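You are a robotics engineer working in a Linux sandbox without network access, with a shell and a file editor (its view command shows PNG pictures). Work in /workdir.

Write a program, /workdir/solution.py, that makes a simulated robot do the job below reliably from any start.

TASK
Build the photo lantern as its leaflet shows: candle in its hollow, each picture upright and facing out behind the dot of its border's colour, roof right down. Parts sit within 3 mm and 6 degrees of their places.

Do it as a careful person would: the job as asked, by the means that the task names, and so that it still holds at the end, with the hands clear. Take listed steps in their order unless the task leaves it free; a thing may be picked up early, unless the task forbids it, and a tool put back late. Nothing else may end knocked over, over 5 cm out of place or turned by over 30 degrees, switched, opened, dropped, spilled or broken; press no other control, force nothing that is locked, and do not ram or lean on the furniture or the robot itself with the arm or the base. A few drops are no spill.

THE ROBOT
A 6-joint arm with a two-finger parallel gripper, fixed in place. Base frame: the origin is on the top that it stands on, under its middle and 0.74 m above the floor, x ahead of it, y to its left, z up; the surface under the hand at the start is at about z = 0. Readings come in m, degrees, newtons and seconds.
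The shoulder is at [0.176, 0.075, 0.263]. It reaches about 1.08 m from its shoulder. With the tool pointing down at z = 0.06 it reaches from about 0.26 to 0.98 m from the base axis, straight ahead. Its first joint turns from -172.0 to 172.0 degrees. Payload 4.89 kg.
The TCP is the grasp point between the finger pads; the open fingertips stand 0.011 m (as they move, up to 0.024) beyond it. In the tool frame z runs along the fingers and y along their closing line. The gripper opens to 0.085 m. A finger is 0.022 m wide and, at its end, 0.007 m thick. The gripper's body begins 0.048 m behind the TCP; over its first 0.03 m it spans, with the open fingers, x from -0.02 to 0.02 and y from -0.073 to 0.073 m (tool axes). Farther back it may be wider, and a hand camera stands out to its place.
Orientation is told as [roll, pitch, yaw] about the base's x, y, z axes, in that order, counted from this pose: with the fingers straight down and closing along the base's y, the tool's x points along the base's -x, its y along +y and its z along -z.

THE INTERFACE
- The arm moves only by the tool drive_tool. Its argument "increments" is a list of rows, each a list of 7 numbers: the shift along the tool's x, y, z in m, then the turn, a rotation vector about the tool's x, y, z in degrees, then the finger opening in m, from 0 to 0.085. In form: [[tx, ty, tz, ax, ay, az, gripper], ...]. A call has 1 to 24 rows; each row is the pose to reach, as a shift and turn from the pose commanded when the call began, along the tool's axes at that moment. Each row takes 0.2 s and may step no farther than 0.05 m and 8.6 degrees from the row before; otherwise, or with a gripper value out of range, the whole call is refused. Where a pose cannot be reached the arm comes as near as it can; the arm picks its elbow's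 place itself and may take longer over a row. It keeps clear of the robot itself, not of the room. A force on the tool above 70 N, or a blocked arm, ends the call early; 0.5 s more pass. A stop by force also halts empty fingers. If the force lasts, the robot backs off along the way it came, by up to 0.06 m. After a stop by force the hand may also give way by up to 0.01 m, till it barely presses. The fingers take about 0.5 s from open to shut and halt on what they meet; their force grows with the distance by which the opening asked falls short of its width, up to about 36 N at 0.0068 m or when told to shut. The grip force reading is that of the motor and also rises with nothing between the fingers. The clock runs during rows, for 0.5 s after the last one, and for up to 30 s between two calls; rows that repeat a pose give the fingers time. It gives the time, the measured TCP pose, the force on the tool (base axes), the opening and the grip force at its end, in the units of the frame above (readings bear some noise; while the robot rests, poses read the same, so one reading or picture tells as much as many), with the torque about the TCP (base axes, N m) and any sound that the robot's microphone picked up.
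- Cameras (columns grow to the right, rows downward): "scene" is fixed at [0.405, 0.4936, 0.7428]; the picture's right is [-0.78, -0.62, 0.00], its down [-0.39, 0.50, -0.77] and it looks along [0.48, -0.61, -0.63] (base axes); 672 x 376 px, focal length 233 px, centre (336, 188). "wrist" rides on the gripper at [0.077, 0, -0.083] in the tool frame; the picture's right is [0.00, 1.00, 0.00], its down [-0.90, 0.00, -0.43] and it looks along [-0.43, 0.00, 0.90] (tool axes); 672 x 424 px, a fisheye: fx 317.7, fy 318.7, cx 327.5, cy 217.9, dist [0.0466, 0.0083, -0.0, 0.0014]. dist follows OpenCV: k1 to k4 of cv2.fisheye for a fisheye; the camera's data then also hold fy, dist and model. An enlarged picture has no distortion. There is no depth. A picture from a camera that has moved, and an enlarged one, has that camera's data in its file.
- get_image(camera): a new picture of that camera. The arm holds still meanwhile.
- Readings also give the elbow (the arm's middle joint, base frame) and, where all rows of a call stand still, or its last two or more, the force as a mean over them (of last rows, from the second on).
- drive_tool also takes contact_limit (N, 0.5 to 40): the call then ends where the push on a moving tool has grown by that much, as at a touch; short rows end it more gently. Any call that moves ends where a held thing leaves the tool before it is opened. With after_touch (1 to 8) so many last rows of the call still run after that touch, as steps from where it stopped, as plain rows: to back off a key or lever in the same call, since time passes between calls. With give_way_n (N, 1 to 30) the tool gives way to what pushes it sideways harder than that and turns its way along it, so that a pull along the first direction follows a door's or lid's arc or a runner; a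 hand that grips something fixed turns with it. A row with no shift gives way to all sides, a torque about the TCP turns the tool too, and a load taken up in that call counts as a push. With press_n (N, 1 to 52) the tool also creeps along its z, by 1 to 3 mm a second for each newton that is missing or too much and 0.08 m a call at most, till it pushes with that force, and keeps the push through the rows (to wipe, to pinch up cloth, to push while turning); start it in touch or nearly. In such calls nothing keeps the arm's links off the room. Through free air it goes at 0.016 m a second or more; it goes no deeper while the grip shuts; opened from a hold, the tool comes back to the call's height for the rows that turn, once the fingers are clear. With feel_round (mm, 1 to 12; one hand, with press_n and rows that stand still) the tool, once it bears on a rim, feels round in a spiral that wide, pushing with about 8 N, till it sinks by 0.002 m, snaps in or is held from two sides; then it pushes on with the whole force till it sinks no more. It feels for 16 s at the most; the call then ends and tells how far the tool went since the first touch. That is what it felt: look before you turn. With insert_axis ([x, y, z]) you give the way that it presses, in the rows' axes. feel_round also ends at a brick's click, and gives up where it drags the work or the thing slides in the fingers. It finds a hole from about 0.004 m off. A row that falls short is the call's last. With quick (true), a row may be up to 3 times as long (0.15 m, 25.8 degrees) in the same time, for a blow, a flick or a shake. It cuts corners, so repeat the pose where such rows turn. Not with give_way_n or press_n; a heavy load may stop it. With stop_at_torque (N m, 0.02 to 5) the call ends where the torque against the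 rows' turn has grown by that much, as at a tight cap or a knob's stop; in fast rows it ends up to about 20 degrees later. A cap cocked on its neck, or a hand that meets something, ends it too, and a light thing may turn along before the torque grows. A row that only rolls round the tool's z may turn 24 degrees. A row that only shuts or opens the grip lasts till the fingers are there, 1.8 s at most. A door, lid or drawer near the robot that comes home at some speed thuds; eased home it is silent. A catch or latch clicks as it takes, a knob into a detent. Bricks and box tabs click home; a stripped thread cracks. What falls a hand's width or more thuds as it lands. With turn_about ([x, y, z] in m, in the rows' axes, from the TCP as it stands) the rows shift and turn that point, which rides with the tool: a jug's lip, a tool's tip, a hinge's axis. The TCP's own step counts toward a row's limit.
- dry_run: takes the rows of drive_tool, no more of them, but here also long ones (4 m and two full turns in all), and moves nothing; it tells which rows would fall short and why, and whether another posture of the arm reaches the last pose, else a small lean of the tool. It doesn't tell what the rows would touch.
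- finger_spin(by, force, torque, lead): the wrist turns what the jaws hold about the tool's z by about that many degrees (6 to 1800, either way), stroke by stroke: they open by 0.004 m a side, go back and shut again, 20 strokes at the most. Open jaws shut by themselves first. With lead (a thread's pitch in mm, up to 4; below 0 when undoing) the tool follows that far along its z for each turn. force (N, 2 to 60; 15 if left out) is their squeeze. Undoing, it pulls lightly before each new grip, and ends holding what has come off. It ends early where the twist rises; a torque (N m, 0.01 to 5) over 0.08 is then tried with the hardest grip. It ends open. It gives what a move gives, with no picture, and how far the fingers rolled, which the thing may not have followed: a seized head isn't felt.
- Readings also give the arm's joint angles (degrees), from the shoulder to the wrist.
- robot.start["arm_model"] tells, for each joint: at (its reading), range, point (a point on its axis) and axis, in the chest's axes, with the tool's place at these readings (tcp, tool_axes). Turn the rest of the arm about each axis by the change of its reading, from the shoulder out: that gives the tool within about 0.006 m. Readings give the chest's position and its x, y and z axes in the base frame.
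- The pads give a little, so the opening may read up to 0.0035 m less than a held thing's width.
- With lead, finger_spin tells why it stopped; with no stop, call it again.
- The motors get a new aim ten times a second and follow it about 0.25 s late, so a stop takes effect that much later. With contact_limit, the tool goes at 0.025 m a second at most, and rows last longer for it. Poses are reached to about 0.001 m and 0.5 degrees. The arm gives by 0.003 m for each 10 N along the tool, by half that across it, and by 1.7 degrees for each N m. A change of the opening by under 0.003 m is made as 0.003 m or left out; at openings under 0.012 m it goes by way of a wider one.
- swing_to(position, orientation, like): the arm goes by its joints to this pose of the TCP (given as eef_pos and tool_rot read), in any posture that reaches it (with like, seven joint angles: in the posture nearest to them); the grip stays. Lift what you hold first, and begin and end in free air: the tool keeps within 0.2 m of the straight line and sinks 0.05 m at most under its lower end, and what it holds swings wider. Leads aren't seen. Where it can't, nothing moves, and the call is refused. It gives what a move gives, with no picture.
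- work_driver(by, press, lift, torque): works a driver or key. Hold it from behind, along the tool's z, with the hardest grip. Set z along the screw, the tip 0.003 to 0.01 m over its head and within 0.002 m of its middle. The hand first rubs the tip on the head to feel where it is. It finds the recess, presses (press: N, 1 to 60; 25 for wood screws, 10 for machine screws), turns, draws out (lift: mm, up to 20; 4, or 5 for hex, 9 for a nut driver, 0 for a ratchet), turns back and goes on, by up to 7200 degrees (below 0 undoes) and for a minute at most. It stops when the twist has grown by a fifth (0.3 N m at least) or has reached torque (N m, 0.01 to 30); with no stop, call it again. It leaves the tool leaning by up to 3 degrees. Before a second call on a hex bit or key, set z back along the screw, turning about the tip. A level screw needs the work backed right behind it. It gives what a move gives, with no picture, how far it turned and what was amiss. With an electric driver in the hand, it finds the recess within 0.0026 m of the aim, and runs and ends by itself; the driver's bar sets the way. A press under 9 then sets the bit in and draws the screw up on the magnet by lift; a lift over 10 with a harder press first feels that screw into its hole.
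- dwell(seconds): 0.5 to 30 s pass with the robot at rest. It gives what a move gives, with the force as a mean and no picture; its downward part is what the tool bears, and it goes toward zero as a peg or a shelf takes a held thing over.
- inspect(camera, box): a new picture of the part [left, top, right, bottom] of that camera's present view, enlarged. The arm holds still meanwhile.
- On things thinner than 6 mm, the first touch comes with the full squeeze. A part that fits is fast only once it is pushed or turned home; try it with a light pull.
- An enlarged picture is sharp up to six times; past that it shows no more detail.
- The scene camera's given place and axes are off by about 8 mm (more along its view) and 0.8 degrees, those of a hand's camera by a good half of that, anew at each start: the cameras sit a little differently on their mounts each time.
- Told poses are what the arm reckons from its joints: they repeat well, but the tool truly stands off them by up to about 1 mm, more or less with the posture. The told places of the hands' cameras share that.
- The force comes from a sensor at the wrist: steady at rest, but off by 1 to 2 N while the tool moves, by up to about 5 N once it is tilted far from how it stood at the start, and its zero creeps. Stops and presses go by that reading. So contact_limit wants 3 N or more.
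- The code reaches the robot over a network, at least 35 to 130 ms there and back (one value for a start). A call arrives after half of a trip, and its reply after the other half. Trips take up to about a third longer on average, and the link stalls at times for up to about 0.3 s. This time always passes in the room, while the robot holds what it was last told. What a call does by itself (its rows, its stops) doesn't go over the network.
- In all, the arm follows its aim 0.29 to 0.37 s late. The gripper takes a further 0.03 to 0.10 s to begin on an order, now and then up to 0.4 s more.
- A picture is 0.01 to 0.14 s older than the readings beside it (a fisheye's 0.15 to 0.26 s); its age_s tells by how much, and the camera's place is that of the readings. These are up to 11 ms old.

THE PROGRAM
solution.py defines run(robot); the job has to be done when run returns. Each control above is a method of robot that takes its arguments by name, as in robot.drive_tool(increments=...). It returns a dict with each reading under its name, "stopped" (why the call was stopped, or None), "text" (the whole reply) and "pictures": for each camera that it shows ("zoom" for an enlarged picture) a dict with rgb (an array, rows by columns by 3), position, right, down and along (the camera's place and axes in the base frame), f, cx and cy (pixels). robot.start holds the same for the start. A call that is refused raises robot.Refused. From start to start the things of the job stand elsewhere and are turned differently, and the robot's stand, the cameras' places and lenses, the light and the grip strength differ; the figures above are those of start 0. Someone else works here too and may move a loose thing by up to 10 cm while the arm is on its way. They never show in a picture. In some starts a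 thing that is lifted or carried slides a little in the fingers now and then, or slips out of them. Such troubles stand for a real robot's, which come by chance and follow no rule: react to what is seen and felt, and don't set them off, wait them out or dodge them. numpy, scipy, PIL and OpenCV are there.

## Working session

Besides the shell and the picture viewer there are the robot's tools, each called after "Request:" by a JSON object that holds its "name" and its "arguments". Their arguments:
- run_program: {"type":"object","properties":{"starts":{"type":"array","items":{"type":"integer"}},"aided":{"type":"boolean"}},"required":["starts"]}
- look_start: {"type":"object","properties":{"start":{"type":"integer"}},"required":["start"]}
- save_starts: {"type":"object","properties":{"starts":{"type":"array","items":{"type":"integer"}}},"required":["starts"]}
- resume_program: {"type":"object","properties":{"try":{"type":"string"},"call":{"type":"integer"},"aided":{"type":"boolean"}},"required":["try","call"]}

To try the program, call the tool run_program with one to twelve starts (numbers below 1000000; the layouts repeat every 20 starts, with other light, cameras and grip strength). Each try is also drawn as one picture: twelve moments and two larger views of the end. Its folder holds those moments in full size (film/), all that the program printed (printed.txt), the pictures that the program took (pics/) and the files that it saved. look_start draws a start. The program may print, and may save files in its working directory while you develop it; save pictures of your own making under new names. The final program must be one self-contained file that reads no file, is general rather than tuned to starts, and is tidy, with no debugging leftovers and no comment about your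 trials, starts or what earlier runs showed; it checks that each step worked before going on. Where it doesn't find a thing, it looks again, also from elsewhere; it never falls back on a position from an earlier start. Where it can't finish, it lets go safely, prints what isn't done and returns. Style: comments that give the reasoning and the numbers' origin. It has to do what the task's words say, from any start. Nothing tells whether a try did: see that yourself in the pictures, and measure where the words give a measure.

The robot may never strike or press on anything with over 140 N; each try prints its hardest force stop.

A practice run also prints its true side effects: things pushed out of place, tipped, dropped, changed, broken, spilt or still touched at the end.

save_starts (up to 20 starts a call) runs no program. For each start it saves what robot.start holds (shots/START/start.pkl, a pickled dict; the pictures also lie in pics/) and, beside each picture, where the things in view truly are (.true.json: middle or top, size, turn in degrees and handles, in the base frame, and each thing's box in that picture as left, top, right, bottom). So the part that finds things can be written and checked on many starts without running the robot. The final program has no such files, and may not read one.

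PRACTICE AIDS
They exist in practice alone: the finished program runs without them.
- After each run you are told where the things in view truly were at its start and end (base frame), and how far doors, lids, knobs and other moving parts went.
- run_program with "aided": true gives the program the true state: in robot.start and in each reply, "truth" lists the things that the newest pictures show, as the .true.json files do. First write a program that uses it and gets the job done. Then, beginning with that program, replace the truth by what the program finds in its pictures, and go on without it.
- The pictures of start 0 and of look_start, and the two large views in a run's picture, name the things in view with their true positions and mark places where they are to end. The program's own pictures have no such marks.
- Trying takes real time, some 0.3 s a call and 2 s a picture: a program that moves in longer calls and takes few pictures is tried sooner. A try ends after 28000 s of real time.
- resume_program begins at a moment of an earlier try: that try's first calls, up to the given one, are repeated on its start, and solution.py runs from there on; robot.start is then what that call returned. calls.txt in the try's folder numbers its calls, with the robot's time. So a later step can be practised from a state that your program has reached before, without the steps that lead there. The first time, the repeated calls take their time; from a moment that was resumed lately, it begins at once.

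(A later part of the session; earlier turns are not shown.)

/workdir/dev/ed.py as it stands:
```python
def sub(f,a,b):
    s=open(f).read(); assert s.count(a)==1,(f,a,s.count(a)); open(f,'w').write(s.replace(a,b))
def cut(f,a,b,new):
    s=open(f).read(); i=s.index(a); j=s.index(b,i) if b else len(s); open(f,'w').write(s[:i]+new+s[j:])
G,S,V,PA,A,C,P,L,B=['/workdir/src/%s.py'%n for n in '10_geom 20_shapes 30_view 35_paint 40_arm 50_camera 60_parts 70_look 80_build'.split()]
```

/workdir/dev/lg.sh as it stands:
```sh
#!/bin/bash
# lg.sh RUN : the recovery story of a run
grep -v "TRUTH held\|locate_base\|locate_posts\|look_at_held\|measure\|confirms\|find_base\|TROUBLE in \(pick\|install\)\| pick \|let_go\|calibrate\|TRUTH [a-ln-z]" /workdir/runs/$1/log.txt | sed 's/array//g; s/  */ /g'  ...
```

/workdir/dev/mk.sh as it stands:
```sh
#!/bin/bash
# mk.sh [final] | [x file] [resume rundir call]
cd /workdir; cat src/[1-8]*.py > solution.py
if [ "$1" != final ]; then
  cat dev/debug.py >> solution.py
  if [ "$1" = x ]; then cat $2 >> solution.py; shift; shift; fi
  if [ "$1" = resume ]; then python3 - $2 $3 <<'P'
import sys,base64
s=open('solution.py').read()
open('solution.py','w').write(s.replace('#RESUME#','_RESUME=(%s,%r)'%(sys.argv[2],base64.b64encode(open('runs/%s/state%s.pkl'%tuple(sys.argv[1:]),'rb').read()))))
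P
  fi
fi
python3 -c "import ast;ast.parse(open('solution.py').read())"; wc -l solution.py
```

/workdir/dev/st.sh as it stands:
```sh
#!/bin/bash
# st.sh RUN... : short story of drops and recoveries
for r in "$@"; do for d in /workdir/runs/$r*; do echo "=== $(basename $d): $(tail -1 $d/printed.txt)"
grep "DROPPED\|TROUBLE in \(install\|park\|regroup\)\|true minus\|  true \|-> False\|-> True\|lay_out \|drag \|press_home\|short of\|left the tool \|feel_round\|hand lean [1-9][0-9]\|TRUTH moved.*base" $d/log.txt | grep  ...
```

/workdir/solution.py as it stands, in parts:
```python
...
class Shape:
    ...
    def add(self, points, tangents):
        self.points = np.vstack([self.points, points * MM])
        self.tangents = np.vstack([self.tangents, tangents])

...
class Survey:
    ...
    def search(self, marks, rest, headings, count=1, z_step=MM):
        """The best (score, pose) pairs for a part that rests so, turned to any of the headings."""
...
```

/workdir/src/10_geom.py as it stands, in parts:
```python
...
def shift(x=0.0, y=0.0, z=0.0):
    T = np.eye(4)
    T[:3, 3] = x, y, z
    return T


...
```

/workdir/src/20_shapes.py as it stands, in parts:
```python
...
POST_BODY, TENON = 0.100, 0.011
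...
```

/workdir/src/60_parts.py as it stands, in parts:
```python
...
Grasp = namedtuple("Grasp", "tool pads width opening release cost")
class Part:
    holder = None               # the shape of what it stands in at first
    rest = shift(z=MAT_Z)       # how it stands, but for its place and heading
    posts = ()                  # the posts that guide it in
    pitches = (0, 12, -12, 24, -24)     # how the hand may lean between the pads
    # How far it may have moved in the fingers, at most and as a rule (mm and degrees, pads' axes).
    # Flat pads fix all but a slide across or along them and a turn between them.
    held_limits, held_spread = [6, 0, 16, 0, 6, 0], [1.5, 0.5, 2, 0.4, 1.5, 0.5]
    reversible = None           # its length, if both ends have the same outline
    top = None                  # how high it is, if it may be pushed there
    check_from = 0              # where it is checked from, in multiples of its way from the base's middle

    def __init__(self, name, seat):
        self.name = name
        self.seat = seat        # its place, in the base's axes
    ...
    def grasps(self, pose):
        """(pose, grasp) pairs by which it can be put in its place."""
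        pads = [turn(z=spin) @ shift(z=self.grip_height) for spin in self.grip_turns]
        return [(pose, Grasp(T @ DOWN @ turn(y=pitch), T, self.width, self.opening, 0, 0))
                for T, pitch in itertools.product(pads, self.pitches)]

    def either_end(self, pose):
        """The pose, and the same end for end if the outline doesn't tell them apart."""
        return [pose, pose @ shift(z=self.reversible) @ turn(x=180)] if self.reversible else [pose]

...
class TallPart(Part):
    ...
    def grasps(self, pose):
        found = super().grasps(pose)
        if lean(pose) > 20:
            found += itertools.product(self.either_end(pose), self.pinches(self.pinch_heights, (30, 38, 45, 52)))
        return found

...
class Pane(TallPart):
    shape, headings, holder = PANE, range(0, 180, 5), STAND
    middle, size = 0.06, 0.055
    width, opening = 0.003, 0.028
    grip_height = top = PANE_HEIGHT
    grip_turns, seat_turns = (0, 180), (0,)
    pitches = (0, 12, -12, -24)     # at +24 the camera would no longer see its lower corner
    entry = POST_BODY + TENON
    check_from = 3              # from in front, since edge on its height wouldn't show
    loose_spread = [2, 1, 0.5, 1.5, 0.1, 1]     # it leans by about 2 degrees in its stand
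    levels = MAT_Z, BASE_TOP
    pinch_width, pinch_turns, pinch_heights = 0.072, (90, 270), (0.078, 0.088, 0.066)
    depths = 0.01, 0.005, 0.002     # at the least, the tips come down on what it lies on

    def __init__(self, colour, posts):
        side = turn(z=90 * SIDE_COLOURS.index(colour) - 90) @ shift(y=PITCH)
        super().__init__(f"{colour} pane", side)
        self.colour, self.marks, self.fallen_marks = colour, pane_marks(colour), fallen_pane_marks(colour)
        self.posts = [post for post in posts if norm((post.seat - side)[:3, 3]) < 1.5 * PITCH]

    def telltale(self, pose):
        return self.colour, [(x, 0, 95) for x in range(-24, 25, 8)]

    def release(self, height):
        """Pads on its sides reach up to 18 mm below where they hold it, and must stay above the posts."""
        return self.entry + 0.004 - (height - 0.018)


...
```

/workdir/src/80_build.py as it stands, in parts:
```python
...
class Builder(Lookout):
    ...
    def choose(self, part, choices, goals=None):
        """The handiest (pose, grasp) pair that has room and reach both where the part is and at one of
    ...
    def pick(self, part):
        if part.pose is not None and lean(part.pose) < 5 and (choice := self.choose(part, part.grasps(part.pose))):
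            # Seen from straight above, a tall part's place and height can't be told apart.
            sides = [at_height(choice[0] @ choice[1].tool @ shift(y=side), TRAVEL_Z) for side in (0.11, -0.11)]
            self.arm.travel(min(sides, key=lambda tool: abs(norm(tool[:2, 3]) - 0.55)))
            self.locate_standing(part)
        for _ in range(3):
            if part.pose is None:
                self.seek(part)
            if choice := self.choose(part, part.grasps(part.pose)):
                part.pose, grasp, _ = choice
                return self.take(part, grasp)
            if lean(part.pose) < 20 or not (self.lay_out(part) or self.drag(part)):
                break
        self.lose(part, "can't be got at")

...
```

View /workdir/runs/054_start159/film.png

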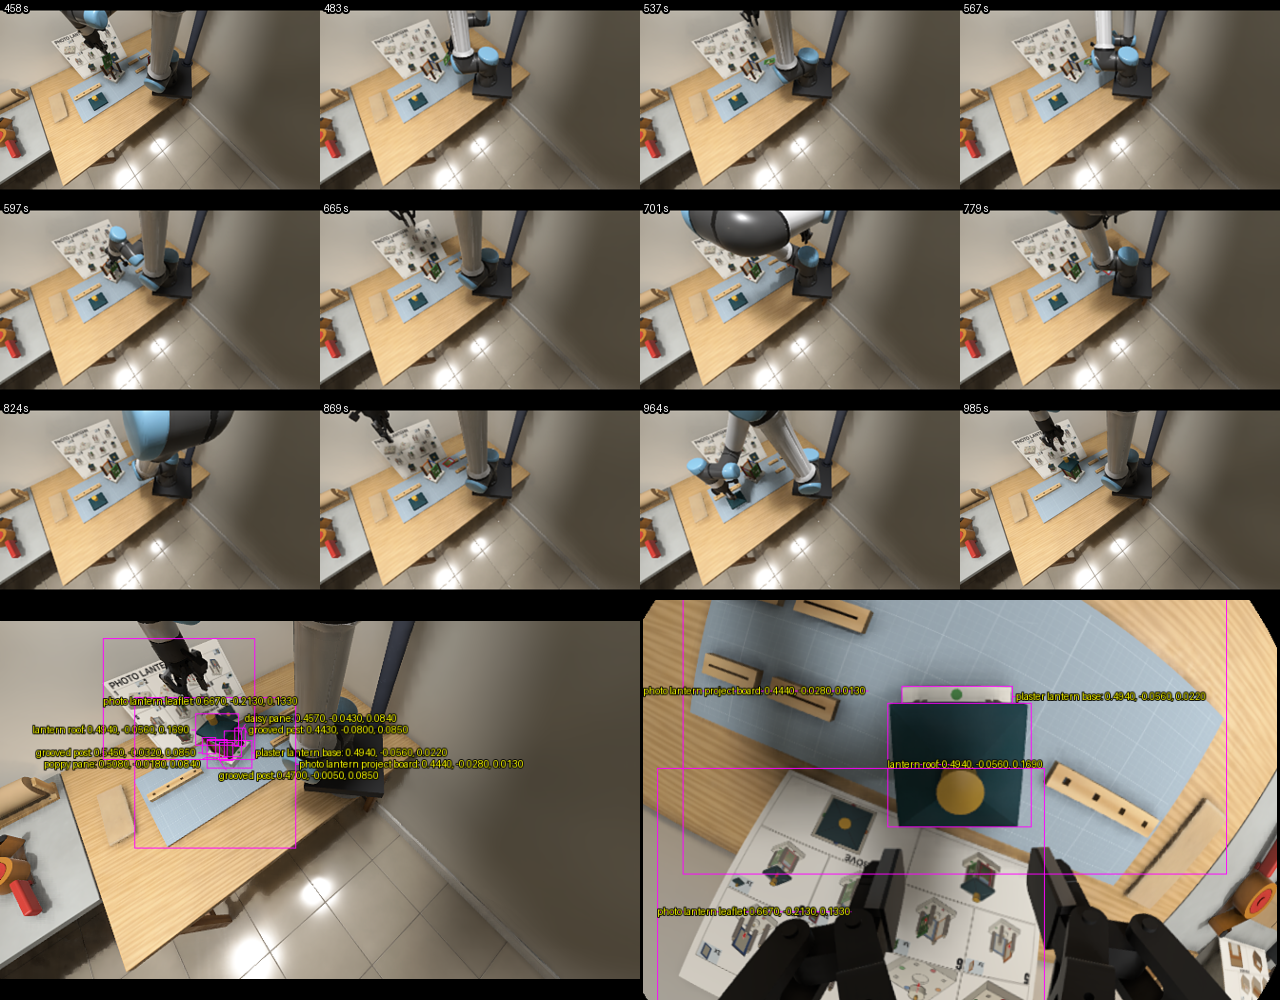

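```bash
cd /workdir; sed -i 's/grep -v "TRUTH held/grep -v "fit_all\\|TRUTH held/' dev/lg.sh; dev/lg.sh 054_start159 | sed -n '44,110p'; dev/mk.sh resume 050_start159 463
```

```text
 631.1 regroup (call 614)
 637.5 install red pane (call 620)
 637.5 check red pane 
 650.7 seek red pane 
 665.2 examine red pane 
 692.1 match 036 right_way_up PANE [-0.13 -0.18 0.25 0.52 0.02 0.09] share 0.96 n 79
 692.1 -> True ('centre', ([ 190.9 , -215.82, 24.91]), 'lean 102.5', 'z', ([-0.93, 0.29, -0.22]), 'y', ([ 0.17, -0.18, -0.97]))
 692.1 true minus belief [ 0.1 -0.18 1.09] yaw -109.0 tilt 103
 692.1 -> None ('centre', ([ 190.9 , -215.82, 24.91]), 'lean 102.5', 'z', ([-0.93, 0.29, -0.22]), 'y', ([ 0.17, -0.18, -0.97]))
 692.1 true minus belief [ 0.1 -0.18 1.09] yaw -109.0 tilt 103
 692.1 choose red pane 
 692.1 -> None
 692.1 lay_out red pane 
 692.1 choose red pane 
 692.1 -> (([ -0. , -16.47, 80.92, -100.84, 100.84, 41.77]), 'rel', 0.05500000000000001, 'cost', 8.0, 'hand lean 45')
 692.1 choose red pane 
 692.1 -> (([ -0. , -16.6 , 51.96, -46.72, -46.72, -80.93]), 'rel', 0.083, 'cost', 8.0, 'hand lean 19')
 692.1 take red pane 
 722.5 match 037 locate_near PANE [ 0.35 0.21 0.44 0.06 -0.23 0.08] share 1.00 n 67
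 727.5 drive take {'contact_limit': 6} left [-0.3 0.25 -0.38 -0.03 -0.11 0.03] F [0.0, 0.8, 1.1] w 0.0824 []
 733.2 grip [-53.43 -0. -11.52] w 0.072 lean 18.3 j7 -50.3 load 0.0
 733.2 set_down 
 735.4 drive go {} left [ 0.04 -0.34 -0.47 0.03 0.29 -0.13] F [-0.5, 0.3, 1.5] w 0.0 stopped in row 7: the held thing left the tool ['heard: thud']
 735.4 regroup (call 808)
 740.0 install red pane (call 813)
 740.0 check red pane 
 753.5 seek red pane 
 767.9 examine red pane 
 793.0 match 049 right_way_up PANE [ 0.26 -0.14 0.09 -0.4 0.02 0.13] share 0.77 n 92
 793.0 -> True ('centre', ([ 237.92, -144.78, 21.02]), 'lean 101.3', 'z', ([-0.86, 0.47, -0.2 ]), 'y', ([-0.15, 0.14, 0.98]))
 793.0 true minus belief [ 1.08 -0.22 0.98] yaw 61.0 tilt 102
 793.0 -> None ('centre', ([ 237.92, -144.78, 21.02]), 'lean 101.3', 'z', ([-0.86, 0.47, -0.2 ]), 'y', ([-0.15, 0.14, 0.98]))
 793.0 true minus belief [ 1.08 -0.22 0.98] yaw 61.0 tilt 102
 793.0 choose red pane 
 793.0 -> None
 793.0 lay_out red pane 
 793.0 choose red pane 
 793.0 -> (([ 0. , 16.47, 80.92, 100.84, 100.84, -41.77]), 'rel', 0.05500000000000001, 'cost', 8.0, 'hand lean 45')
 793.0 choose red pane 
 793.0 -> (([ 0. , 16.6 , 63.96, 46.72, -46.72, 80.93]), 'rel', 0.07100000000000001, 'cost', 10.399999999999999, 'hand lean 19')
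 793.0 take red pane 
 825.9 match 050 locate_near PANE [ 0.28 0.61 0.45 0.04 -0.12 0.05] share 0.83 n 92
 829.9 drive take {'contact_limit': 6} left [ 0.68 -0.2 -0.01 0.15 0.22 0.35] F [-0.5, 0.2, 1.1] w 0.082 []
 836.9 grip [-63.71 -0. -17.49] w 0.072 lean 18.4 j7 -31.4 load 0.0
 836.9 set_down 
 848.8 drive set_down {'contact_limit': 5} left [-8.98 -0.16 16.81 -0.1 -0.22 0. ] F [1.7, 1.8, 4.2] w 0.072 stopped in row 10: touch []
 852.1 seek red pane 
 869.1 examine red pane 
 893.9 match 059 right_way_up PANE [ 0.16 0.26 -0.13 -0.17 0.01 -0.24] share 0.77 n 92
 893.9 -> True ('centre', ([ 407.57, -201.45, 25.7 ]), 'lean 90.2', 'z', ([-0.51, -0.86, -0. ]), 'y', ([ 0., -0., 1.]))
 893.9 true minus belief [0.43 0.45 0.3 ] yaw 150.0 tilt 90
 893.9 -> None ('centre', ([ 407.57, -201.45, 25.7 ]), 'lean 90.2', 'z', ([-0.51, -0.86, -0. ]), 'y', ([ 0., -0., 1.]))
 893.9 true minus belief [0.43 0.45 0.3 ] yaw 150.0 tilt 90
 893.9 choose red pane 
 893.9 -> (([ 0. , 15.98, 83.15, 105.38, 105.38, -36.28]), 'rel', 0.05500000000000001, 'cost', 8.0, 'hand lean 52')
 893.9 take red pane 
 905.0 match 060 locate_near PANE [-0.33 0.42 0.14 -0.04 -0.04 0.02] share 0.81 n 116
 909.1 drive take {'contact_limit': 6} left [ 0.48 -0.18 0.1 -0.19 -0.27 -0.17] F [-1.0, -1.3, -0.6] w 0.082 []
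 912.6 grip [38.73 0. 75.81] w 0.072 lean 52.4 j7 30.8 load 0.0
 912.6 place red pane 
 927.3 lower red pane 
 927.3 aim error [ -0.02 0.45 115.19 -0.03 0.05 0.14]
 930.5 drive lower {'contact_limit': 5} left [-0.13 -0.5 -0.05 0.22 -0.2 -0.24] F [0.1, 1.9, 0.4] w 0.072 []
 932.9 drive lower {'contact_limit': 5} left [ 0.12 -0.1 0.21 0. 0. -0. ] F [0.0, 2.0, 0.7] w 0.072 []
 932.9 height 55.2 [ 1.03 0.85 55.24 0.17 -0.26 0.09]
 936.2 check red pane 
 941.0 install roof (call 1098)
1977 solution.py
```

Request:
{"name": "resume_program", "arguments": {"try": "050_start159", "call": 463, "aided": true}}

```text
start 159: the program ran to its end; ended at 979 s after 421 calls; force stops 0; side effects: none; picture: runs/055_start159/film.png
truly, at the start (base frame, m): plaster lantern base middle [0.494, -0.056, 0.022], turned 160.0 degrees; battery candle middle [0.497, 0.109, 0.027], turned -135.0 degrees; grooved post middle [0.714, 0.177, 0.073], turned -135.0 degrees; grooved post middle [0.675, 0.139, 0.073], turned -135.0 degrees; grooved post middle [0.637, 0.101, 0.073], turned -135.0 degrees; grooved post middle [0.599, 0.063, 0.073], turned -135.0 degrees; lake pane middle [0.287, -0.303, 0.058], turned -135.0 degrees; sunset pane middle [0.372, -0.218, 0.058], turned -135.0 degrees; daisy pane middle [0.291, -0.137, 0.058], turned -135.0 degrees; poppy pane middle [0.206, -0.222, 0.058], turned -135.0 degrees; lantern roof middle [0.549, 0.191, 0.043], turned 134.0 degrees
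truly, at the end (base frame, m): plaster lantern base middle [0.494, -0.056, 0.022], turned 160.0 degrees; grooved post middle [0.443, -0.08, 0.085], turned 159.0 degrees; grooved post middle [0.545, -0.032, 0.085], turned 160.0 degrees; grooved post middle [0.47, -0.005, 0.085], turned -110.0 degrees; grooved post middle [0.518, -0.107, 0.085], turned 160.0 degrees; lake pane middle [0.481, -0.094, 0.084], turned -20.0 degrees; sunset pane middle [0.532, -0.069, 0.084], turned 70.0 degrees; daisy pane middle [0.478, -0.029, 0.084], turned -109.0 degrees; poppy pane middle [0.206, -0.222, 0.058], turned -135.0 degrees; lantern roof middle [0.549, 0.191, 0.043], turned 134.0 degrees; photo lantern project board middle [0.444, -0.028, 0.013], turned -135.0 degrees
the green pane can't be got at
the green pane can't be got at
the green pane can't be got at
the green pane can't be got at
the green pane can't be got at
the green pane can't be got at
the green pane can't be got at
the green pane can't be got at
Not done: green pane, red pane, roof
```

```bash
cd /workdir; dev/lg.sh 055_start159 | head -40; ls runs/055_start159 | head -40
```

```text
 0.0 regroup (call 464)
 519.0 install green pane (call 468)
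 519.0 check green pane 
 532.0 seek green pane 
 546.3 examine green pane 
 571.0 match 013 right_way_up PANE [ 0.23 -0.43 -0.92 0.23 -0.03 -0.31] share 0.87 n 92
 571.0 -> True ('centre', ([477.96, -29.09, 84.25]), 'lean 0.1', 'z', ([0., 0., 1.]), 'y', ([-0.95, 0.33, 0. ]))
 571.0 true minus belief [ 0.04 0.09 -0.25] yaw -109.0 tilt 0
 571.0 -> None ('centre', ([477.96, -29.09, 84.25]), 'lean 0.1', 'z', ([0., 0., 1.]), 'y', ([-0.95, 0.33, 0. ]))
 571.0 true minus belief [ 0.04 0.09 -0.25] yaw -109.0 tilt 0
 571.0 choose green pane 
 571.0 -> None
 571.0 regroup (call 515)
 576.1 install green pane (call 520)
 576.1 check green pane 
 588.8 seek green pane 
 603.1 examine green pane 
 629.2 match 026 right_way_up PANE [ 0.22 -0.52 -0.75 -0.07 -0.05 -0.33] share 0.82 n 84
 629.2 -> True ('centre', ([478.11, -29.03, 84.01]), 'lean 0.3', 'z', ([ 0.01, -0. , 1. ]), 'y', ([-0.95, 0.33, 0.01]))
 629.2 true minus belief [-0.11 0.03 -0.01] yaw -109.0 tilt 0
 629.2 -> None ('centre', ([478.11, -29.03, 84.01]), 'lean 0.3', 'z', ([ 0.01, -0. , 1. ]), 'y', ([-0.95, 0.33, 0.01]))
 629.2 true minus belief [-0.11 0.03 -0.01] yaw -109.0 tilt 0
 629.2 choose green pane 
 629.2 -> None
 629.2 regroup (call 568)
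 634.3 install green pane (call 573)
 634.3 check green pane 
 647.2 seek green pane 
 661.6 examine green pane 
 687.0 match 039 right_way_up PANE [ 0.65 -0.96 -0.81 -0.2 -0.06 -0.13] share 0.87 n 92
 687.0 -> True ('centre', ([477.86, -29.07, 84.3 ]), 'lean 0.5', 'z', ([ 0.01, -0. , 1. ]), 'y', ([-0.94, 0.33, 0.01]))
 687.0 true minus belief [ 0.14 0.07 -0.3 ] yaw -109.0 tilt 0
 687.0 -> None ('centre', ([477.86, -29.07, 84.3 ]), 'lean 0.5', 'z', ([ 0.01, -0. , 1. ]), 'y', ([-0.94, 0.33, 0.01]))
 687.0 true minus belief [ 0.14 0.07 -0.3 ] yaw -109.0 tilt 0
 687.0 choose green pane 
 687.0 -> None
 687.0 regroup (call 621)
 692.2 install green pane (call 626)
 692.2 check green pane 
 705.4 seek green pane 
calls.txt
film
film.png
log.txt
pics
printed.txt
solution.py
state464.pkl
state468.pkl
state515.pkl
state520.pkl
state568.pkl
state573.pkl
state621.pkl
state626.pkl
state674.pkl
state679.pkl
state726.pkl
state731.pkl
state778.pkl
state783.pkl
state831.pkl
state836.pkl
v001.jpg
v001.pkl
v002.jpg
v002.pkl
v003.jpg
v003.pkl
v004.jpg
v004.pkl
v005.jpg
v005.pkl
v006.jpg
v006.pkl
v007.jpg
v007.pkl
v008.jpg
v008.pkl
v009.jpg
```

```bash
cd /workdir; cat > /tmp/e.py <<'E'
import sys; sys.path.insert(0,'dev')
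from ed import *
sub(P,'''    pitches = (0, 12, -12, 24, -24)     # how the hand may lean between the pads
''','''    pitches = (0, 12, -12, 24, -24)     # how the hand may lean between the pads
    asides = (0,)               # how far from its middle it may be held
''')
sub(P,'''    def either_end(self, pose):''','''    def tight_grasps(self, pose):
        """The same for when it is hemmed in: with the fingers barely open, and maybe off its middle."""
        return [(pose, Grasp(shift(x) @ grasp.tool, shift(x) @ grasp.pads, self.width, self.width + 0.01, 0, 0))
                for x in self.asides for _, grasp in Part.grasps(self, pose)]

    def either_end(self, pose):''')
sub(P,'''    entry = POST_BODY + TENON
    check_from''','''    asides = (0, 0.018, -0.018)     # the pads still pass the posts by 4 mm
    entry = POST_BODY + TENON
    check_from''')
sub(B,'''            if choice := self.choose(part, part.grasps(part.pose)):
                part.pose, grasp, _ = choice''','''            if choice := self.choose(part, part.grasps(part.pose)) or self.choose(part, part.tight_grasps(part.pose)):
                part.pose, grasp, _ = choice''')
E
python3 /tmp/e.py; dev/mk.sh resume 050_start159 463
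```

```text
1984 solution.py
```

Request:
{"name": "resume_program", "arguments": {"try": "050_start159", "call": 463, "aided": true}}

```text
start 159: the program ran to its end; ended at 712 s after 195 calls; force stops 0; side effects: none; picture: runs/056_start159/film.png
truly, at the start (base frame, m): plaster lantern base middle [0.494, -0.056, 0.022], turned 160.0 degrees; battery candle middle [0.497, 0.109, 0.027], turned -135.0 degrees; grooved post middle [0.714, 0.177, 0.073], turned -135.0 degrees; grooved post middle [0.675, 0.139, 0.073], turned -135.0 degrees; grooved post middle [0.637, 0.101, 0.073], turned -135.0 degrees; grooved post middle [0.599, 0.063, 0.073], turned -135.0 degrees; lake pane middle [0.287, -0.303, 0.058], turned -135.0 degrees; sunset pane middle [0.372, -0.218, 0.058], turned -135.0 degrees; daisy pane middle [0.291, -0.137, 0.058], turned -135.0 degrees; poppy pane middle [0.206, -0.222, 0.058], turned -135.0 degrees; lantern roof middle [0.549, 0.191, 0.043], turned 134.0 degrees
truly, at the end (base frame, m): plaster lantern base middle [0.494, -0.056, 0.022], turned 160.0 degrees; grooved post middle [0.443, -0.08, 0.085], turned 160.0 degrees; grooved post middle [0.545, -0.032, 0.085], turned 163.0 degrees; grooved post middle [0.47, -0.005, 0.085], turned -110.0 degrees; daisy pane middle [0.457, -0.042, 0.084], turned -109.0 degrees; poppy pane middle [0.507, -0.019, 0.084], turned 160.0 degrees; lantern roof middle [0.494, -0.056, 0.169], turned 70.0 degrees; photo lantern project board middle [0.444, -0.028, 0.013], turned -135.0 degrees; photo lantern leaflet middle [0.667, -0.213, 0.133], turned -135.0 degrees
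The lantern is built.
VERDICT ok worst 1.0 mm 3 deg
```

```bash
cd /workdir; cp -r src bak/src_056; dev/lg.sh 056_start159 | sed -n '8,30p'; dev/mk.sh; df -h /workdir | tail -1
```

```text
 572.7 true minus belief [-0.03 0.12 -0.26] yaw -109.0 tilt 0
 572.7 -> None ('centre', ([478.03, -29.12, 84.26]), 'lean 0.3', 'z', ([ 0., -0., 1.]), 'y', ([-0.94, 0.33, 0. ]))
 572.7 true minus belief [-0.03 0.12 -0.26] yaw -109.0 tilt 0
 572.7 choose green pane 
 572.7 -> None
 572.7 choose green pane 
 572.7 -> (([ -18., 0., 98., -180., 0., 0.]), 'rel', 0, 'cost', 0, 'hand lean 0')
 572.7 take green pane 
 578.6 match 014 locate_near PANE [-0.11 0.1 -0.13 0.24 -0.08 -0.23] share 0.66 n 114
 582.7 drive take {'contact_limit': 6} left [ 0.26 0.19 -0.46 0.08 0.21 0.13] F [-0.1, 0.3, 0.7] w 0.0128 []
 586.2 grip [18.62 -0. 97.58] w 0.0024 lean 0.3 j7 83.8 load 0.0
 586.2 place green pane 
 595.5 lower green pane 
 595.5 aim error [ 0.05 0.44 114.64 -0.19 -0. -0.06]
 598.5 drive lower {'contact_limit': 5} left [-0.43 -0.91 -0.57 -0.1 -0. 0. ] F [0.0, 1.3, 0.7] w 0.0024 []
 602.6 drive lower {'contact_limit': 5} left [ 0.02 -0.22 0.44 0.1 -0. 0. ] F [-0.7, 0.8, 0.7] w 0.0024 []
 604.6 drive lower {'contact_limit': 5} left [-0.22 -0.11 9.54 -0. -0. 0. ] F [0.0, 0.4, 1.2] w 0.0024 stopped in row 7: touch []
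 604.6 height 1.5 [ 0.49 -0.79 1.54 -0.19 -0. -0.06]
 608.0 check green pane 
 611.3 install red pane (call 547)
 611.3 choose red pane 
 611.3 -> (([ 0., 0., 98., 0., 168., 0.]), 'rel', 0, 'cost', 0, 'hand lean 12')
 622.0 match 020 locate_standing PANE [ 0.82 -1.67 -0.28 -2.03 -0.03 -0.14] share 0.82 n 102
1984 solution.py
/dev/vda        252G   11G   71G  13% /
```

Request:
{"name": "run_program", "arguments": {"starts": [160,161,162,163,164,165,166,167,168,169], "aided": true}}

```text
start 160: the program ran to its end; ended at 512 s after 477 calls; force stops 0; side effects: none; picture: runs/057_start160/film.png
truly, at the start (base frame, m): plaster lantern base middle [0.48, 0.009, 0.022], turned 47.0 degrees; battery candle middle [0.56, 0.161, 0.027], turned -50.0 degrees; grooved post middle [0.749, 0.213, 0.073], turned -135.0 degrees; grooved post middle [0.711, 0.175, 0.073], turned -135.0 degrees; grooved post middle [0.672, 0.136, 0.073], turned -135.0 degrees; grooved post middle [0.634, 0.098, 0.073], turned -135.0 degrees; lake pane middle [0.323, -0.268, 0.058], turned -135.0 degrees; sunset pane middle [0.408, -0.183, 0.058], turned -135.0 degrees; daisy pane middle [0.326, -0.102, 0.058], turned -135.0 degrees; poppy pane middle [0.241, -0.186, 0.058], turned -135.0 degrees; lantern roof middle [0.603, 0.244, 0.043], turned -135.0 degrees; photo lantern project board middle [0.479, 0.007, 0.013], turned -135.0 degrees; photo lantern leaflet middle [0.701, -0.186, 0.133], turned -136.0 degrees; cardboard base middle [0.853, 0.319, 0.005], turned 44.0 degrees
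truly, at the end (base frame, m): plaster lantern base middle [0.48, 0.009, 0.022], turned 47.0 degrees; grooved post middle [0.424, 0.007, 0.085], turned 137.0 degrees; grooved post middle [0.537, 0.011, 0.085], turned -132.0 degrees; grooved post middle [0.478, 0.066, 0.085], turned 137.0 degrees; lake pane middle [0.451, 0.037, 0.084], turned -132.0 degrees; daisy pane middle [0.507, 0.039, 0.084], turned 137.0 degrees; lantern roof middle [0.48, 0.009, 0.169], turned 137.0 degrees; photo lantern project board middle [0.479, 0.007, 0.013], turned -135.0 degrees; photo lantern leaflet middle [0.701, -0.186, 0.133], turned -136.0 degrees
The lantern is built.
VERDICT ok worst 0.8 mm 1 deg

start 161: the program ran to its end; ended at 512 s after 407 calls; force stops 0; side effects: none; picture: runs/057_start161/film.png
truly, at the start (base frame, m): plaster lantern base middle [0.418, -0.357, 0.022], turned -109.0 degrees; battery candle middle [0.59, -0.261, 0.027], turned 31.0 degrees; grooved post middle [0.78, -0.379, 0.073], turned -180.0 degrees; grooved post middle [0.726, -0.379, 0.073], turned -180.0 degrees; grooved post middle [0.672, -0.379, 0.073], turned -180.0 degrees; grooved post middle [0.618, -0.379, 0.073], turned -180.0 degrees; lake pane middle [0.139, -0.417, 0.058], turned -180.0 degrees; sunset pane middle [0.259, -0.417, 0.058], turned -180.0 degrees; daisy pane middle [0.259, -0.302, 0.058], turned -180.0 degrees; poppy pane middle [0.139, -0.302, 0.058], turned -180.0 degrees; lantern roof middle [0.699, -0.254, 0.043], turned -180.0 degrees; photo lantern project board middle [0.444, -0.334, 0.013], turned -180.0 degrees; photo lantern leaflet middle [0.444, -0.619, 0.133], turned -180.0 degrees
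truly, at the end (base frame, m): plaster lantern base middle [0.418, -0.357, 0.022], turned -109.0 degrees; grooved post middle [0.367, -0.382, 0.085], turned 163.0 degrees; grooved post middle [0.393, -0.306, 0.085], turned 161.0 degrees; grooved post middle [0.443, -0.408, 0.085], turned 159.0 degrees; daisy pane middle [0.405, -0.394, 0.084], turned -19.0 degrees; poppy pane middle [0.38, -0.343, 0.084], turned -109.0 degrees; lantern roof middle [0.418, -0.357, 0.169], turned 161.0 degrees; photo lantern project board middle [0.444, -0.334, 0.013], turned 180.0 degrees; photo lantern leaflet middle [0.444, -0.619, 0.133], turned -180.0 degrees
The lantern is built.
VERDICT ok worst 1.0 mm 2 deg

start 162: the program ran to its end; ended at 526 s after 464 calls; force stops 0; side effects: none; picture: runs/057_start162/film.png
truly, at the start (base frame, m): plaster lantern base middle [0.332, -0.562, 0.022], turned 92.0 degrees; battery candle middle [0.225, -0.463, 0.027], turned 120.0 degrees; grooved post middle [0.321, -0.171, 0.073], turned -90.0 degrees; grooved post middle [0.321, -0.225, 0.073], turned -90.0 degrees; grooved post middle [0.321, -0.279, 0.073], turned -90.0 degrees; grooved post middle [0.321, -0.333, 0.073], turned -90.0 degrees; lake pane middle [0.359, -0.812, 0.058], turned -90.0 degrees; sunset pane middle [0.359, -0.692, 0.058], turned -90.0 degrees; daisy pane middle [0.244, -0.692, 0.058], turned -90.0 degrees; poppy pane middle [0.244, -0.812, 0.058], turned -90.0 degrees; lantern roof middle [0.196, -0.252, 0.043], turned -90.0 degrees; photo lantern project board middle [0.276, -0.507, 0.013], turned -90.0 degrees
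truly, at the end (base frame, m): plaster lantern base middle [0.332, -0.562, 0.022], turned 92.0 degrees; grooved post middle [0.37, -0.521, 0.085], turned -178.0 degrees; grooved post middle [0.293, -0.604, 0.085], turned -88.0 degrees; grooved post middle [0.29, -0.524, 0.085], turned -87.0 degrees; lake pane middle [0.291, -0.564, 0.084], turned -88.0 degrees; lantern roof middle [0.331, -0.563, 0.169], turned -88.0 degrees; photo lantern project board middle [0.276, -0.507, 0.013], turned -90.0 degrees; photo lantern leaflet middle [0.561, -0.56, 0.133], turned -89.0 degrees
the candle isn't where it was
The lantern is built.
VERDICT ok worst 1.4 mm 1 deg

start 163: the program ran to its end; ended at 477 s after 465 calls; force stops 0; side effects: none; picture: runs/057_start163/film.png
truly, at the start (base frame, m): plaster lantern base middle [0.574, -0.001, 0.022], turned -178.0 degrees; battery candle middle [0.543, 0.182, 0.027], turned -144.0 degrees; grooved post middle [0.749, 0.213, 0.073], turned -135.0 degrees; grooved post middle [0.711, 0.175, 0.073], turned -135.0 degrees; grooved post middle [0.672, 0.136, 0.073], turned -135.0 degrees; grooved post middle [0.634, 0.098, 0.073], turned -135.0 degrees; lake pane middle [0.323, -0.268, 0.058], turned -135.0 degrees; sunset pane middle [0.408, -0.183, 0.058], turned -135.0 degrees; daisy pane middle [0.326, -0.101, 0.058], turned -135.0 degrees; poppy pane middle [0.241, -0.186, 0.058], turned -135.0 degrees; lantern roof middle [0.641, 0.227, 0.043], turned -126.0 degrees; photo lantern project board middle [0.479, 0.007, 0.013], turned -135.0 degrees; photo lantern leaflet middle [0.643, -0.245, 0.133], turned -135.0 degrees
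truly, at the end (base frame, m): plaster lantern base middle [0.574, -0.001, 0.022], turned -178.0 degrees; grooved post middle [0.533, 0.037, 0.085], turned -178.0 degrees; grooved post middle [0.613, 0.04, 0.085], turned -89.0 degrees; grooved post middle [0.535, -0.043, 0.085], turned -178.0 degrees; poppy pane middle [0.572, 0.039, 0.084], turned -178.0 degrees; lantern roof middle [0.574, -0.002, 0.169], turned -88.0 degrees; photo lantern project board middle [0.479, 0.007, 0.013], turned -135.0 degrees; photo lantern leaflet middle [0.643, -0.245, 0.133], turned -135.0 degrees
The lantern is built.
VERDICT ok worst 1.1 mm 2 deg

start 164: the program ran to its end; ended at 540 s after 509 calls; force stops 0; side effects: none; picture: runs/057_start164/film.png
truly, at the start (base frame, m): plaster lantern base middle [0.509, -0.037, 0.022], turned 53.0 degrees; battery candle middle [0.535, 0.167, 0.027], turned 163.0 degrees; grooved post middle [0.749, 0.213, 0.073], turned -135.0 degrees; grooved post middle [0.711, 0.175, 0.073], turned -135.0 degrees; grooved post middle [0.672, 0.136, 0.073], turned -135.0 degrees; grooved post middle [0.634, 0.098, 0.073], turned -135.0 degrees; lake pane middle [0.323, -0.268, 0.058], turned -135.0 degrees; sunset pane middle [0.408, -0.183, 0.058], turned -135.0 degrees; daisy pane middle [0.326, -0.102, 0.058], turned -135.0 degrees; poppy pane middle [0.241, -0.186, 0.058], turned -135.0 degrees; lantern roof middle [0.603, 0.244, 0.043], turned -135.0 degrees; photo lantern project board middle [0.479, 0.007, 0.013], turned -135.0 degrees; photo lantern leaflet middle [0.705, -0.175, 0.133], turned -136.0 degrees
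truly, at the end (base frame, m): plaster lantern base middle [0.509, -0.037, 0.022], turned 53.0 degrees; grooved post middle [0.502, 0.019, 0.085], turned 143.0 degrees; grooved post middle [0.565, -0.029, 0.085], turned -127.0 degrees; grooved post middle [0.453, -0.044, 0.085], turned 143.0 degrees; lake pane middle [0.478, -0.012, 0.084], turned -127.0 degrees; daisy pane middle [0.533, -0.005, 0.084], turned 143.0 degrees; lantern roof middle [0.509, -0.036, 0.169], turned 143.0 degrees; photo lantern project board middle [0.479, 0.007, 0.013], turned -135.0 degrees; photo lantern leaflet middle [0.705, -0.175, 0.133], turned -136.0 degrees
the roof isn't where it was
The lantern is built.
VERDICT ok worst 1.3 mm 1 deg

start 165: the program ran to its end; ended at 546 s after 464 calls; force stops 0; side effects: none; picture: runs/057_start165/film.png
truly, at the start (base frame, m): plaster lantern base middle [0.391, -0.32, 0.022], turned 102.0 degrees; battery candle middle [0.597, -0.258, 0.027], turned -43.0 degrees; grooved post middle [0.776, -0.379, 0.073], turned 180.0 degrees; grooved post middle [0.722, -0.378, 0.073], turned 180.0 degrees; grooved post middle [0.668, -0.378, 0.073], turned 180.0 degrees; grooved post middle [0.614, -0.378, 0.073], turned 180.0 degrees; lake pane middle [0.135, -0.416, 0.058], turned 180.0 degrees; sunset pane middle [0.255, -0.416, 0.058], turned 180.0 degrees; daisy pane middle [0.255, -0.301, 0.058], turned 180.0 degrees; poppy pane middle [0.135, -0.301, 0.058], turned 180.0 degrees; lantern roof middle [0.695, -0.253, 0.043], turned 180.0 degrees; photo lantern leaflet middle [0.386, -0.624, 0.133], turned 179.0 degrees; photo lantern project board middle [0.44, -0.333, 0.013], turned 180.0 degrees
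truly, at the end (base frame, m): plaster lantern base middle [0.391, -0.32, 0.022], turned 102.0 degrees; grooved post middle [0.343, -0.289, 0.085], turned 102.0 degrees; grooved post middle [0.422, -0.272, 0.085], turned 102.0 degrees; grooved post middle [0.439, -0.35, 0.085], turned 103.0 degrees; daisy pane middle [0.382, -0.281, 0.084], turned -168.0 degrees; lantern roof middle [0.391, -0.32, 0.169], turned 102.0 degrees; photo lantern project board middle [0.44, -0.333, 0.013], turned 180.0 degrees; photo lantern leaflet middle [0.386, -0.624, 0.133], turned 179.0 degrees
the candle isn't where it was
The lantern is built.
VERDICT ok worst 1.0 mm 1 deg

start 166: the program ran to its end; ended at 494 s after 409 calls; force stops 0; side effects: none; picture: runs/057_start166/film.png
truly, at the start (base frame, m): plaster lantern base middle [0.412, -0.423, 0.022], turned 6.0 degrees; battery candle middle [0.544, -0.263, 0.027], turned 157.0 degrees; grooved post middle [0.803, -0.361, 0.073], turned -179.0 degrees; grooved post middle [0.749, -0.362, 0.073], turned -179.0 degrees; grooved post middle [0.695, -0.364, 0.073], turned -179.0 degrees; grooved post middle [0.641, -0.365, 0.073], turned -179.0 degrees; lake pane middle [0.164, -0.415, 0.058], turned -179.0 degrees; sunset pane middle [0.283, -0.412, 0.058], turned -179.0 degrees; daisy pane middle [0.281, -0.297, 0.058], turned -179.0 degrees; poppy pane middle [0.161, -0.3, 0.058], turned -179.0 degrees; lantern roof middle [0.704, -0.248, 0.043], turned 178.0 degrees
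truly, at the end (base frame, m): plaster lantern base middle [0.412, -0.423, 0.022], turned 6.0 degrees; grooved post middle [0.376, -0.467, 0.085], turned 96.0 degrees; grooved post middle [0.447, -0.379, 0.085], turned 96.0 degrees; grooved post middle [0.368, -0.387, 0.085], turned -174.0 degrees; sunset pane middle [0.372, -0.427, 0.084], turned -85.0 degrees; lantern roof middle [0.411, -0.423, 0.169], turned 95.0 degrees; photo lantern leaflet middle [0.461, -0.628, 0.133], turned -180.0 degrees; photo lantern project board middle [0.466, -0.324, 0.013], turned -179.0 degrees
The lantern is built.
VERDICT ok worst 1.2 mm 1 deg

start 167: the program ran to its end; ended at 485 s after 408 calls; force stops 0; side effects: none; picture: runs/057_start167/film.png
truly, at the start (base frame, m): plaster lantern base middle [0.426, -0.401, 0.022], turned 165.0 degrees; battery candle middle [0.598, -0.263, 0.027], turned -179.0 degrees; grooved post middle [0.802, -0.363, 0.073], turned -179.0 degrees; grooved post middle [0.748, -0.365, 0.073], turned -179.0 degrees; grooved post middle [0.694, -0.366, 0.073], turned -179.0 degrees; grooved post middle [0.64, -0.367, 0.073], turned -179.0 degrees; lake pane middle [0.162, -0.416, 0.058], turned -179.0 degrees; sunset pane middle [0.282, -0.413, 0.058], turned -179.0 degrees; daisy pane middle [0.279, -0.298, 0.058], turned -179.0 degrees; poppy pane middle [0.159, -0.301, 0.058], turned -179.0 degrees; lantern roof middle [0.701, -0.255, 0.043], turned 89.0 degrees; photo lantern project board middle [0.465, -0.326, 0.013], turned -179.0 degrees
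truly, at the end (base frame, m): plaster lantern base middle [0.426, -0.401, 0.022], turned 165.0 degrees; grooved post middle [0.377, -0.429, 0.085], turned 74.0 degrees; grooved post middle [0.398, -0.352, 0.085], turned -105.0 degrees; lantern roof middle [0.426, -0.401, 0.169], turned 75.0 degrees; photo lantern project board middle [0.465, -0.326, 0.013], turned -179.0 degrees; photo lantern leaflet middle [0.431, -0.629, 0.133], turned 180.0 degrees
The lantern is built.
VERDICT ok worst 0.9 mm 1 deg

start 168: the program ran to its end; ended at 484 s after 397 calls; force stops 0; side effects: none; picture: runs/057_start168/film.png
truly, at the start (base frame, m): plaster lantern base middle [0.452, -0.359, 0.022], turned 40.0 degrees; battery candle middle [0.579, -0.274, 0.027], turned -180.0 degrees; grooved post middle [0.78, -0.379, 0.073], turned -180.0 degrees; grooved post middle [0.726, -0.379, 0.073], turned 180.0 degrees; grooved post middle [0.672, -0.379, 0.073], turned -180.0 degrees; grooved post middle [0.618, -0.379, 0.073], turned -180.0 degrees; lake pane middle [0.139, -0.417, 0.058], turned -180.0 degrees; sunset pane middle [0.259, -0.417, 0.058], turned -180.0 degrees; daisy pane middle [0.259, -0.302, 0.058], turned -180.0 degrees; poppy pane middle [0.139, -0.302, 0.058], turned -180.0 degrees; lantern roof middle [0.699, -0.254, 0.043], turned -180.0 degrees; photo lantern project board middle [0.444, -0.334, 0.013], turned -180.0 degrees; photo lantern leaflet middle [0.441, -0.616, 0.133], turned 180.0 degrees
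truly, at the end (base frame, m): plaster lantern base middle [0.452, -0.359, 0.022], turned 40.0 degrees; grooved post middle [0.447, -0.416, 0.085], turned 130.0 degrees; grooved post middle [0.396, -0.354, 0.085], turned 129.0 degrees; grooved post middle [0.457, -0.302, 0.085], turned 130.0 degrees; sunset pane middle [0.422, -0.385, 0.084], turned -50.0 degrees; lantern roof middle [0.452, -0.359, 0.169], turned 130.0 degrees; photo lantern project board middle [0.444, -0.334, 0.013], turned 180.0 degrees; photo lantern leaflet middle [0.441, -0.616, 0.133], turned 180.0 degrees
The lantern is built.
VERDICT ok worst 1.4 mm 1 deg

start 169: the program ran to its end; ended at 657 s after 587 calls; force stops 0; side effects: none; picture: runs/057_start169/film.png
truly, at the start (base frame, m): plaster lantern base middle [0.443, -0.078, 0.022], turned -65.0 degrees; battery candle middle [0.457, 0.09, 0.027], turned 162.0 degrees; grooved post middle [0.713, 0.177, 0.073], turned -135.0 degrees; grooved post middle [0.675, 0.139, 0.073], turned -135.0 degrees; grooved post middle [0.637, 0.101, 0.073], turned -135.0 degrees; grooved post middle [0.599, 0.063, 0.073], turned -135.0 degrees; lake pane middle [0.287, -0.303, 0.058], turned -135.0 degrees; sunset pane middle [0.372, -0.218, 0.058], turned -135.0 degrees; daisy pane middle [0.291, -0.137, 0.058], turned -135.0 degrees; poppy pane middle [0.206, -0.222, 0.058], turned -135.0 degrees; lantern roof middle [0.568, 0.209, 0.043], turned -135.0 degrees; photo lantern leaflet middle [0.621, -0.261, 0.133], turned -134.0 degrees; photo lantern project board middle [0.444, -0.028, 0.013], turned -135.0 degrees
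truly, at the end (base frame, m): plaster lantern base middle [0.443, -0.078, 0.022], turned -65.0 degrees; grooved post middle [0.497, -0.097, 0.085], turned 112.0 degrees; grooved post middle [0.463, -0.025, 0.085], turned -155.0 degrees; grooved post middle [0.39, -0.059, 0.085], turned -155.0 degrees; lake pane middle [0.48, -0.061, 0.084], turned 115.0 degrees; sunset pane middle [0.426, -0.042, 0.084], turned -156.0 degrees; lantern roof middle [0.443, -0.078, 0.169], turned 115.0 degrees; photo lantern project board middle [0.444, -0.028, 0.013], turned -135.0 degrees; photo lantern leaflet middle [0.621, -0.261, 0.133], turned -134.0 degrees
the arm didn't get there (stopped in row 4: the held thing left the tool; the commanded pose is now the measured one)
the orange pane isn't in the fingers
The lantern is built.
VERDICT ok worst 1.4 mm 3 deg
```

```bash
cd /workdir; dev/st.sh 057 | head -50; dev/mk.sh final; python3 - <<'P'
import ast,re,collections
s=open('solution.py').read(); t=ast.parse(s)
words=collections.Counter(re.findall(r'[A-Za-z_]\w*',re.sub(r'#.*','',s)))
defs=set()
for n in ast.walk(t):
    if isinstance(n,(ast.FunctionDef,ast.ClassDef)): defs.add(n.name)
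    if isinstance(n,ast.Name) and isinstance(n.ctx,ast.Store): defs.add(n.id)
    if isinstance(n,ast.Attribute) and isinstance(n.ctx,ast.Store): defs.add(n.attr)
loads=collections.Counter()
for n in ast.walk(t):
    if isinstance(n,ast.Name) and isinstance(n.ctx,ast.Load): loads[n.id]+=1
    if isinstance(n,ast.Attribute) and isinstance(n.ctx,ast.Load): loads[n.attr]+=1
print('never read:',sorted(d for d in defs if not loads[d]))
for f in ast.walk(t):
    if isinstance(f,ast.FunctionDef):
        L={n.id for n in ast.walk(f) if isinstance(n,ast.Name) and isinstance(n.ctx,ast.Load)}
        S={n.id for n in ast.walk(f) if isinstance(n,ast.Name) and isinstance(n.ctx,ast.Store)}|{a.arg for a in f.args.args}
        u=S-L-{'_','self'}
        if u: print('unused in',f.name,u)
for i,l in enumerate(s.split('\n'),1):
    if len(l)>120: print('long',i,len(l),l.strip()[:70])
    if re.search(r'truth|trial|open\(|pickle|debug|TODO|print\(',l): print('word',i,l.strip()[:110])
P
python3 --version
```

```text
=== 057_start160: VERDICT ok worst 0.8 mm 1 deg
 414.3 -> hand lean 24')
=== 057_start161: VERDICT ok worst 1.0 mm 2 deg
=== 057_start162: VERDICT ok worst 1.4 mm 1 deg
 69.8 !! the candle isn't where it was at [ 223.8 -464.9 89.9]
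 114.8 -> True ('centre', ([ 203.76, -545.89, 27.3 ]), 'lean 0.3'
 114.8 true minus belief [ 0.24 -0.11 -0.3 ] yaw 120.0 tilt 0
=== 057_start163: VERDICT ok worst 1.1 mm 2 deg
 386.3 -> hand lean 24')
=== 057_start164: VERDICT ok worst 1.3 mm 1 deg
 387.2 -> hand lean 12')
 393.1 -> hand lean 24')
 458.1 !! the roof isn't where it was at [603.3 243.3 121. ]
 506.1 -> True ('centre', ([556.25, 224.29, 42.24]), 'lean 0.1'
 506.1 true minus belief [-0.25 -0.29 0.76] yaw -135.0 tilt 0
=== 057_start165: VERDICT ok worst 1.0 mm 1 deg
 73.1 !! the candle isn't where it was at [ 596.3 -258.4 89.2]
 119.2 -> True ('centre', ([ 518.26, -200.1 , 26.4 ]), 'lean 1.6'
 119.2 true minus belief [-0.26 0.1 0.6 ] yaw -41.0 tilt 0
=== 057_start166: VERDICT ok worst 1.2 mm 1 deg
=== 057_start167: VERDICT ok worst 0.9 mm 1 deg
=== 057_start168: VERDICT ok worst 1.4 mm 1 deg
=== 057_start169: VERDICT ok worst 1.4 mm 3 deg
 320.9 REAL SLIP row 4: the held thing left the tool []
 379.8 -> True ('centre', ([ 336.58, -182.99, 18.76]), 'lean 100.5'
 379.8 true minus belief [-0.58 0.99 0.24] yaw -135.0 tilt 100
 379.8 lay_out orange pane 
 379.8 -> hand lean 52')
 458.9 -> True ('centre', ([418.73, 98.7 , 9.65]), 'lean 90.2'
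 458.9 true minus belief [-0.73 0.3 0.35] yaw 90.0 tilt 90
 458.9 -> hand lean 52')
 510.3 -> hand lean 12')
1854 solution.py
never read: ['_', 'run']
unused in candidates {'merit'}
unused in search {'score'}
unused in telltale {'pose'}
unused in telltale {'pose'}
unused in release {'height'}
unused in telltale {'pose'}
long 487 123 for figure, (low, high), softness in zip((bright, red, blue, red + blu
long 594 121 best = np.argmax(lower + upper - 0.02 * moves[:, 4] ** 2 - 0.0004 * mo
long 618 123 spots = [(paint, weight, p[:2], round(p[2] / z_step) * z_step) for pai
word 861 mount, truth = from_steps(x[:6]) @ self.mount, base @ from_steps(x[6:])
word 862 return np.concatenate([disagreement(view, BASE, seen, view.pose @ between(view.tool @ mount, truth))
long 989 122 for spin, height, pitch, depth, roll in itertools.product(self.pinch_t
word 1328 def in_the_open(self, point):
word 1345 if self.in_the_open(middle) and all(norm((middle - other)[:2]) > 0.05 for other in middles):
word 1362 if share < SEEN or not ends or not self.in_the_open(carry(pose, [0, 0, part.middle])):
long 1559 123 points = carry(self.mat, [(x, y, MAT_Z) for x in np.arange(-0.3, 0.31,
word 1814 print(trouble)
word 1844 print(trouble)
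word 1854 print(f"Not done: {missing}" if missing else "The lantern is built.")
Python 3.13.15
```

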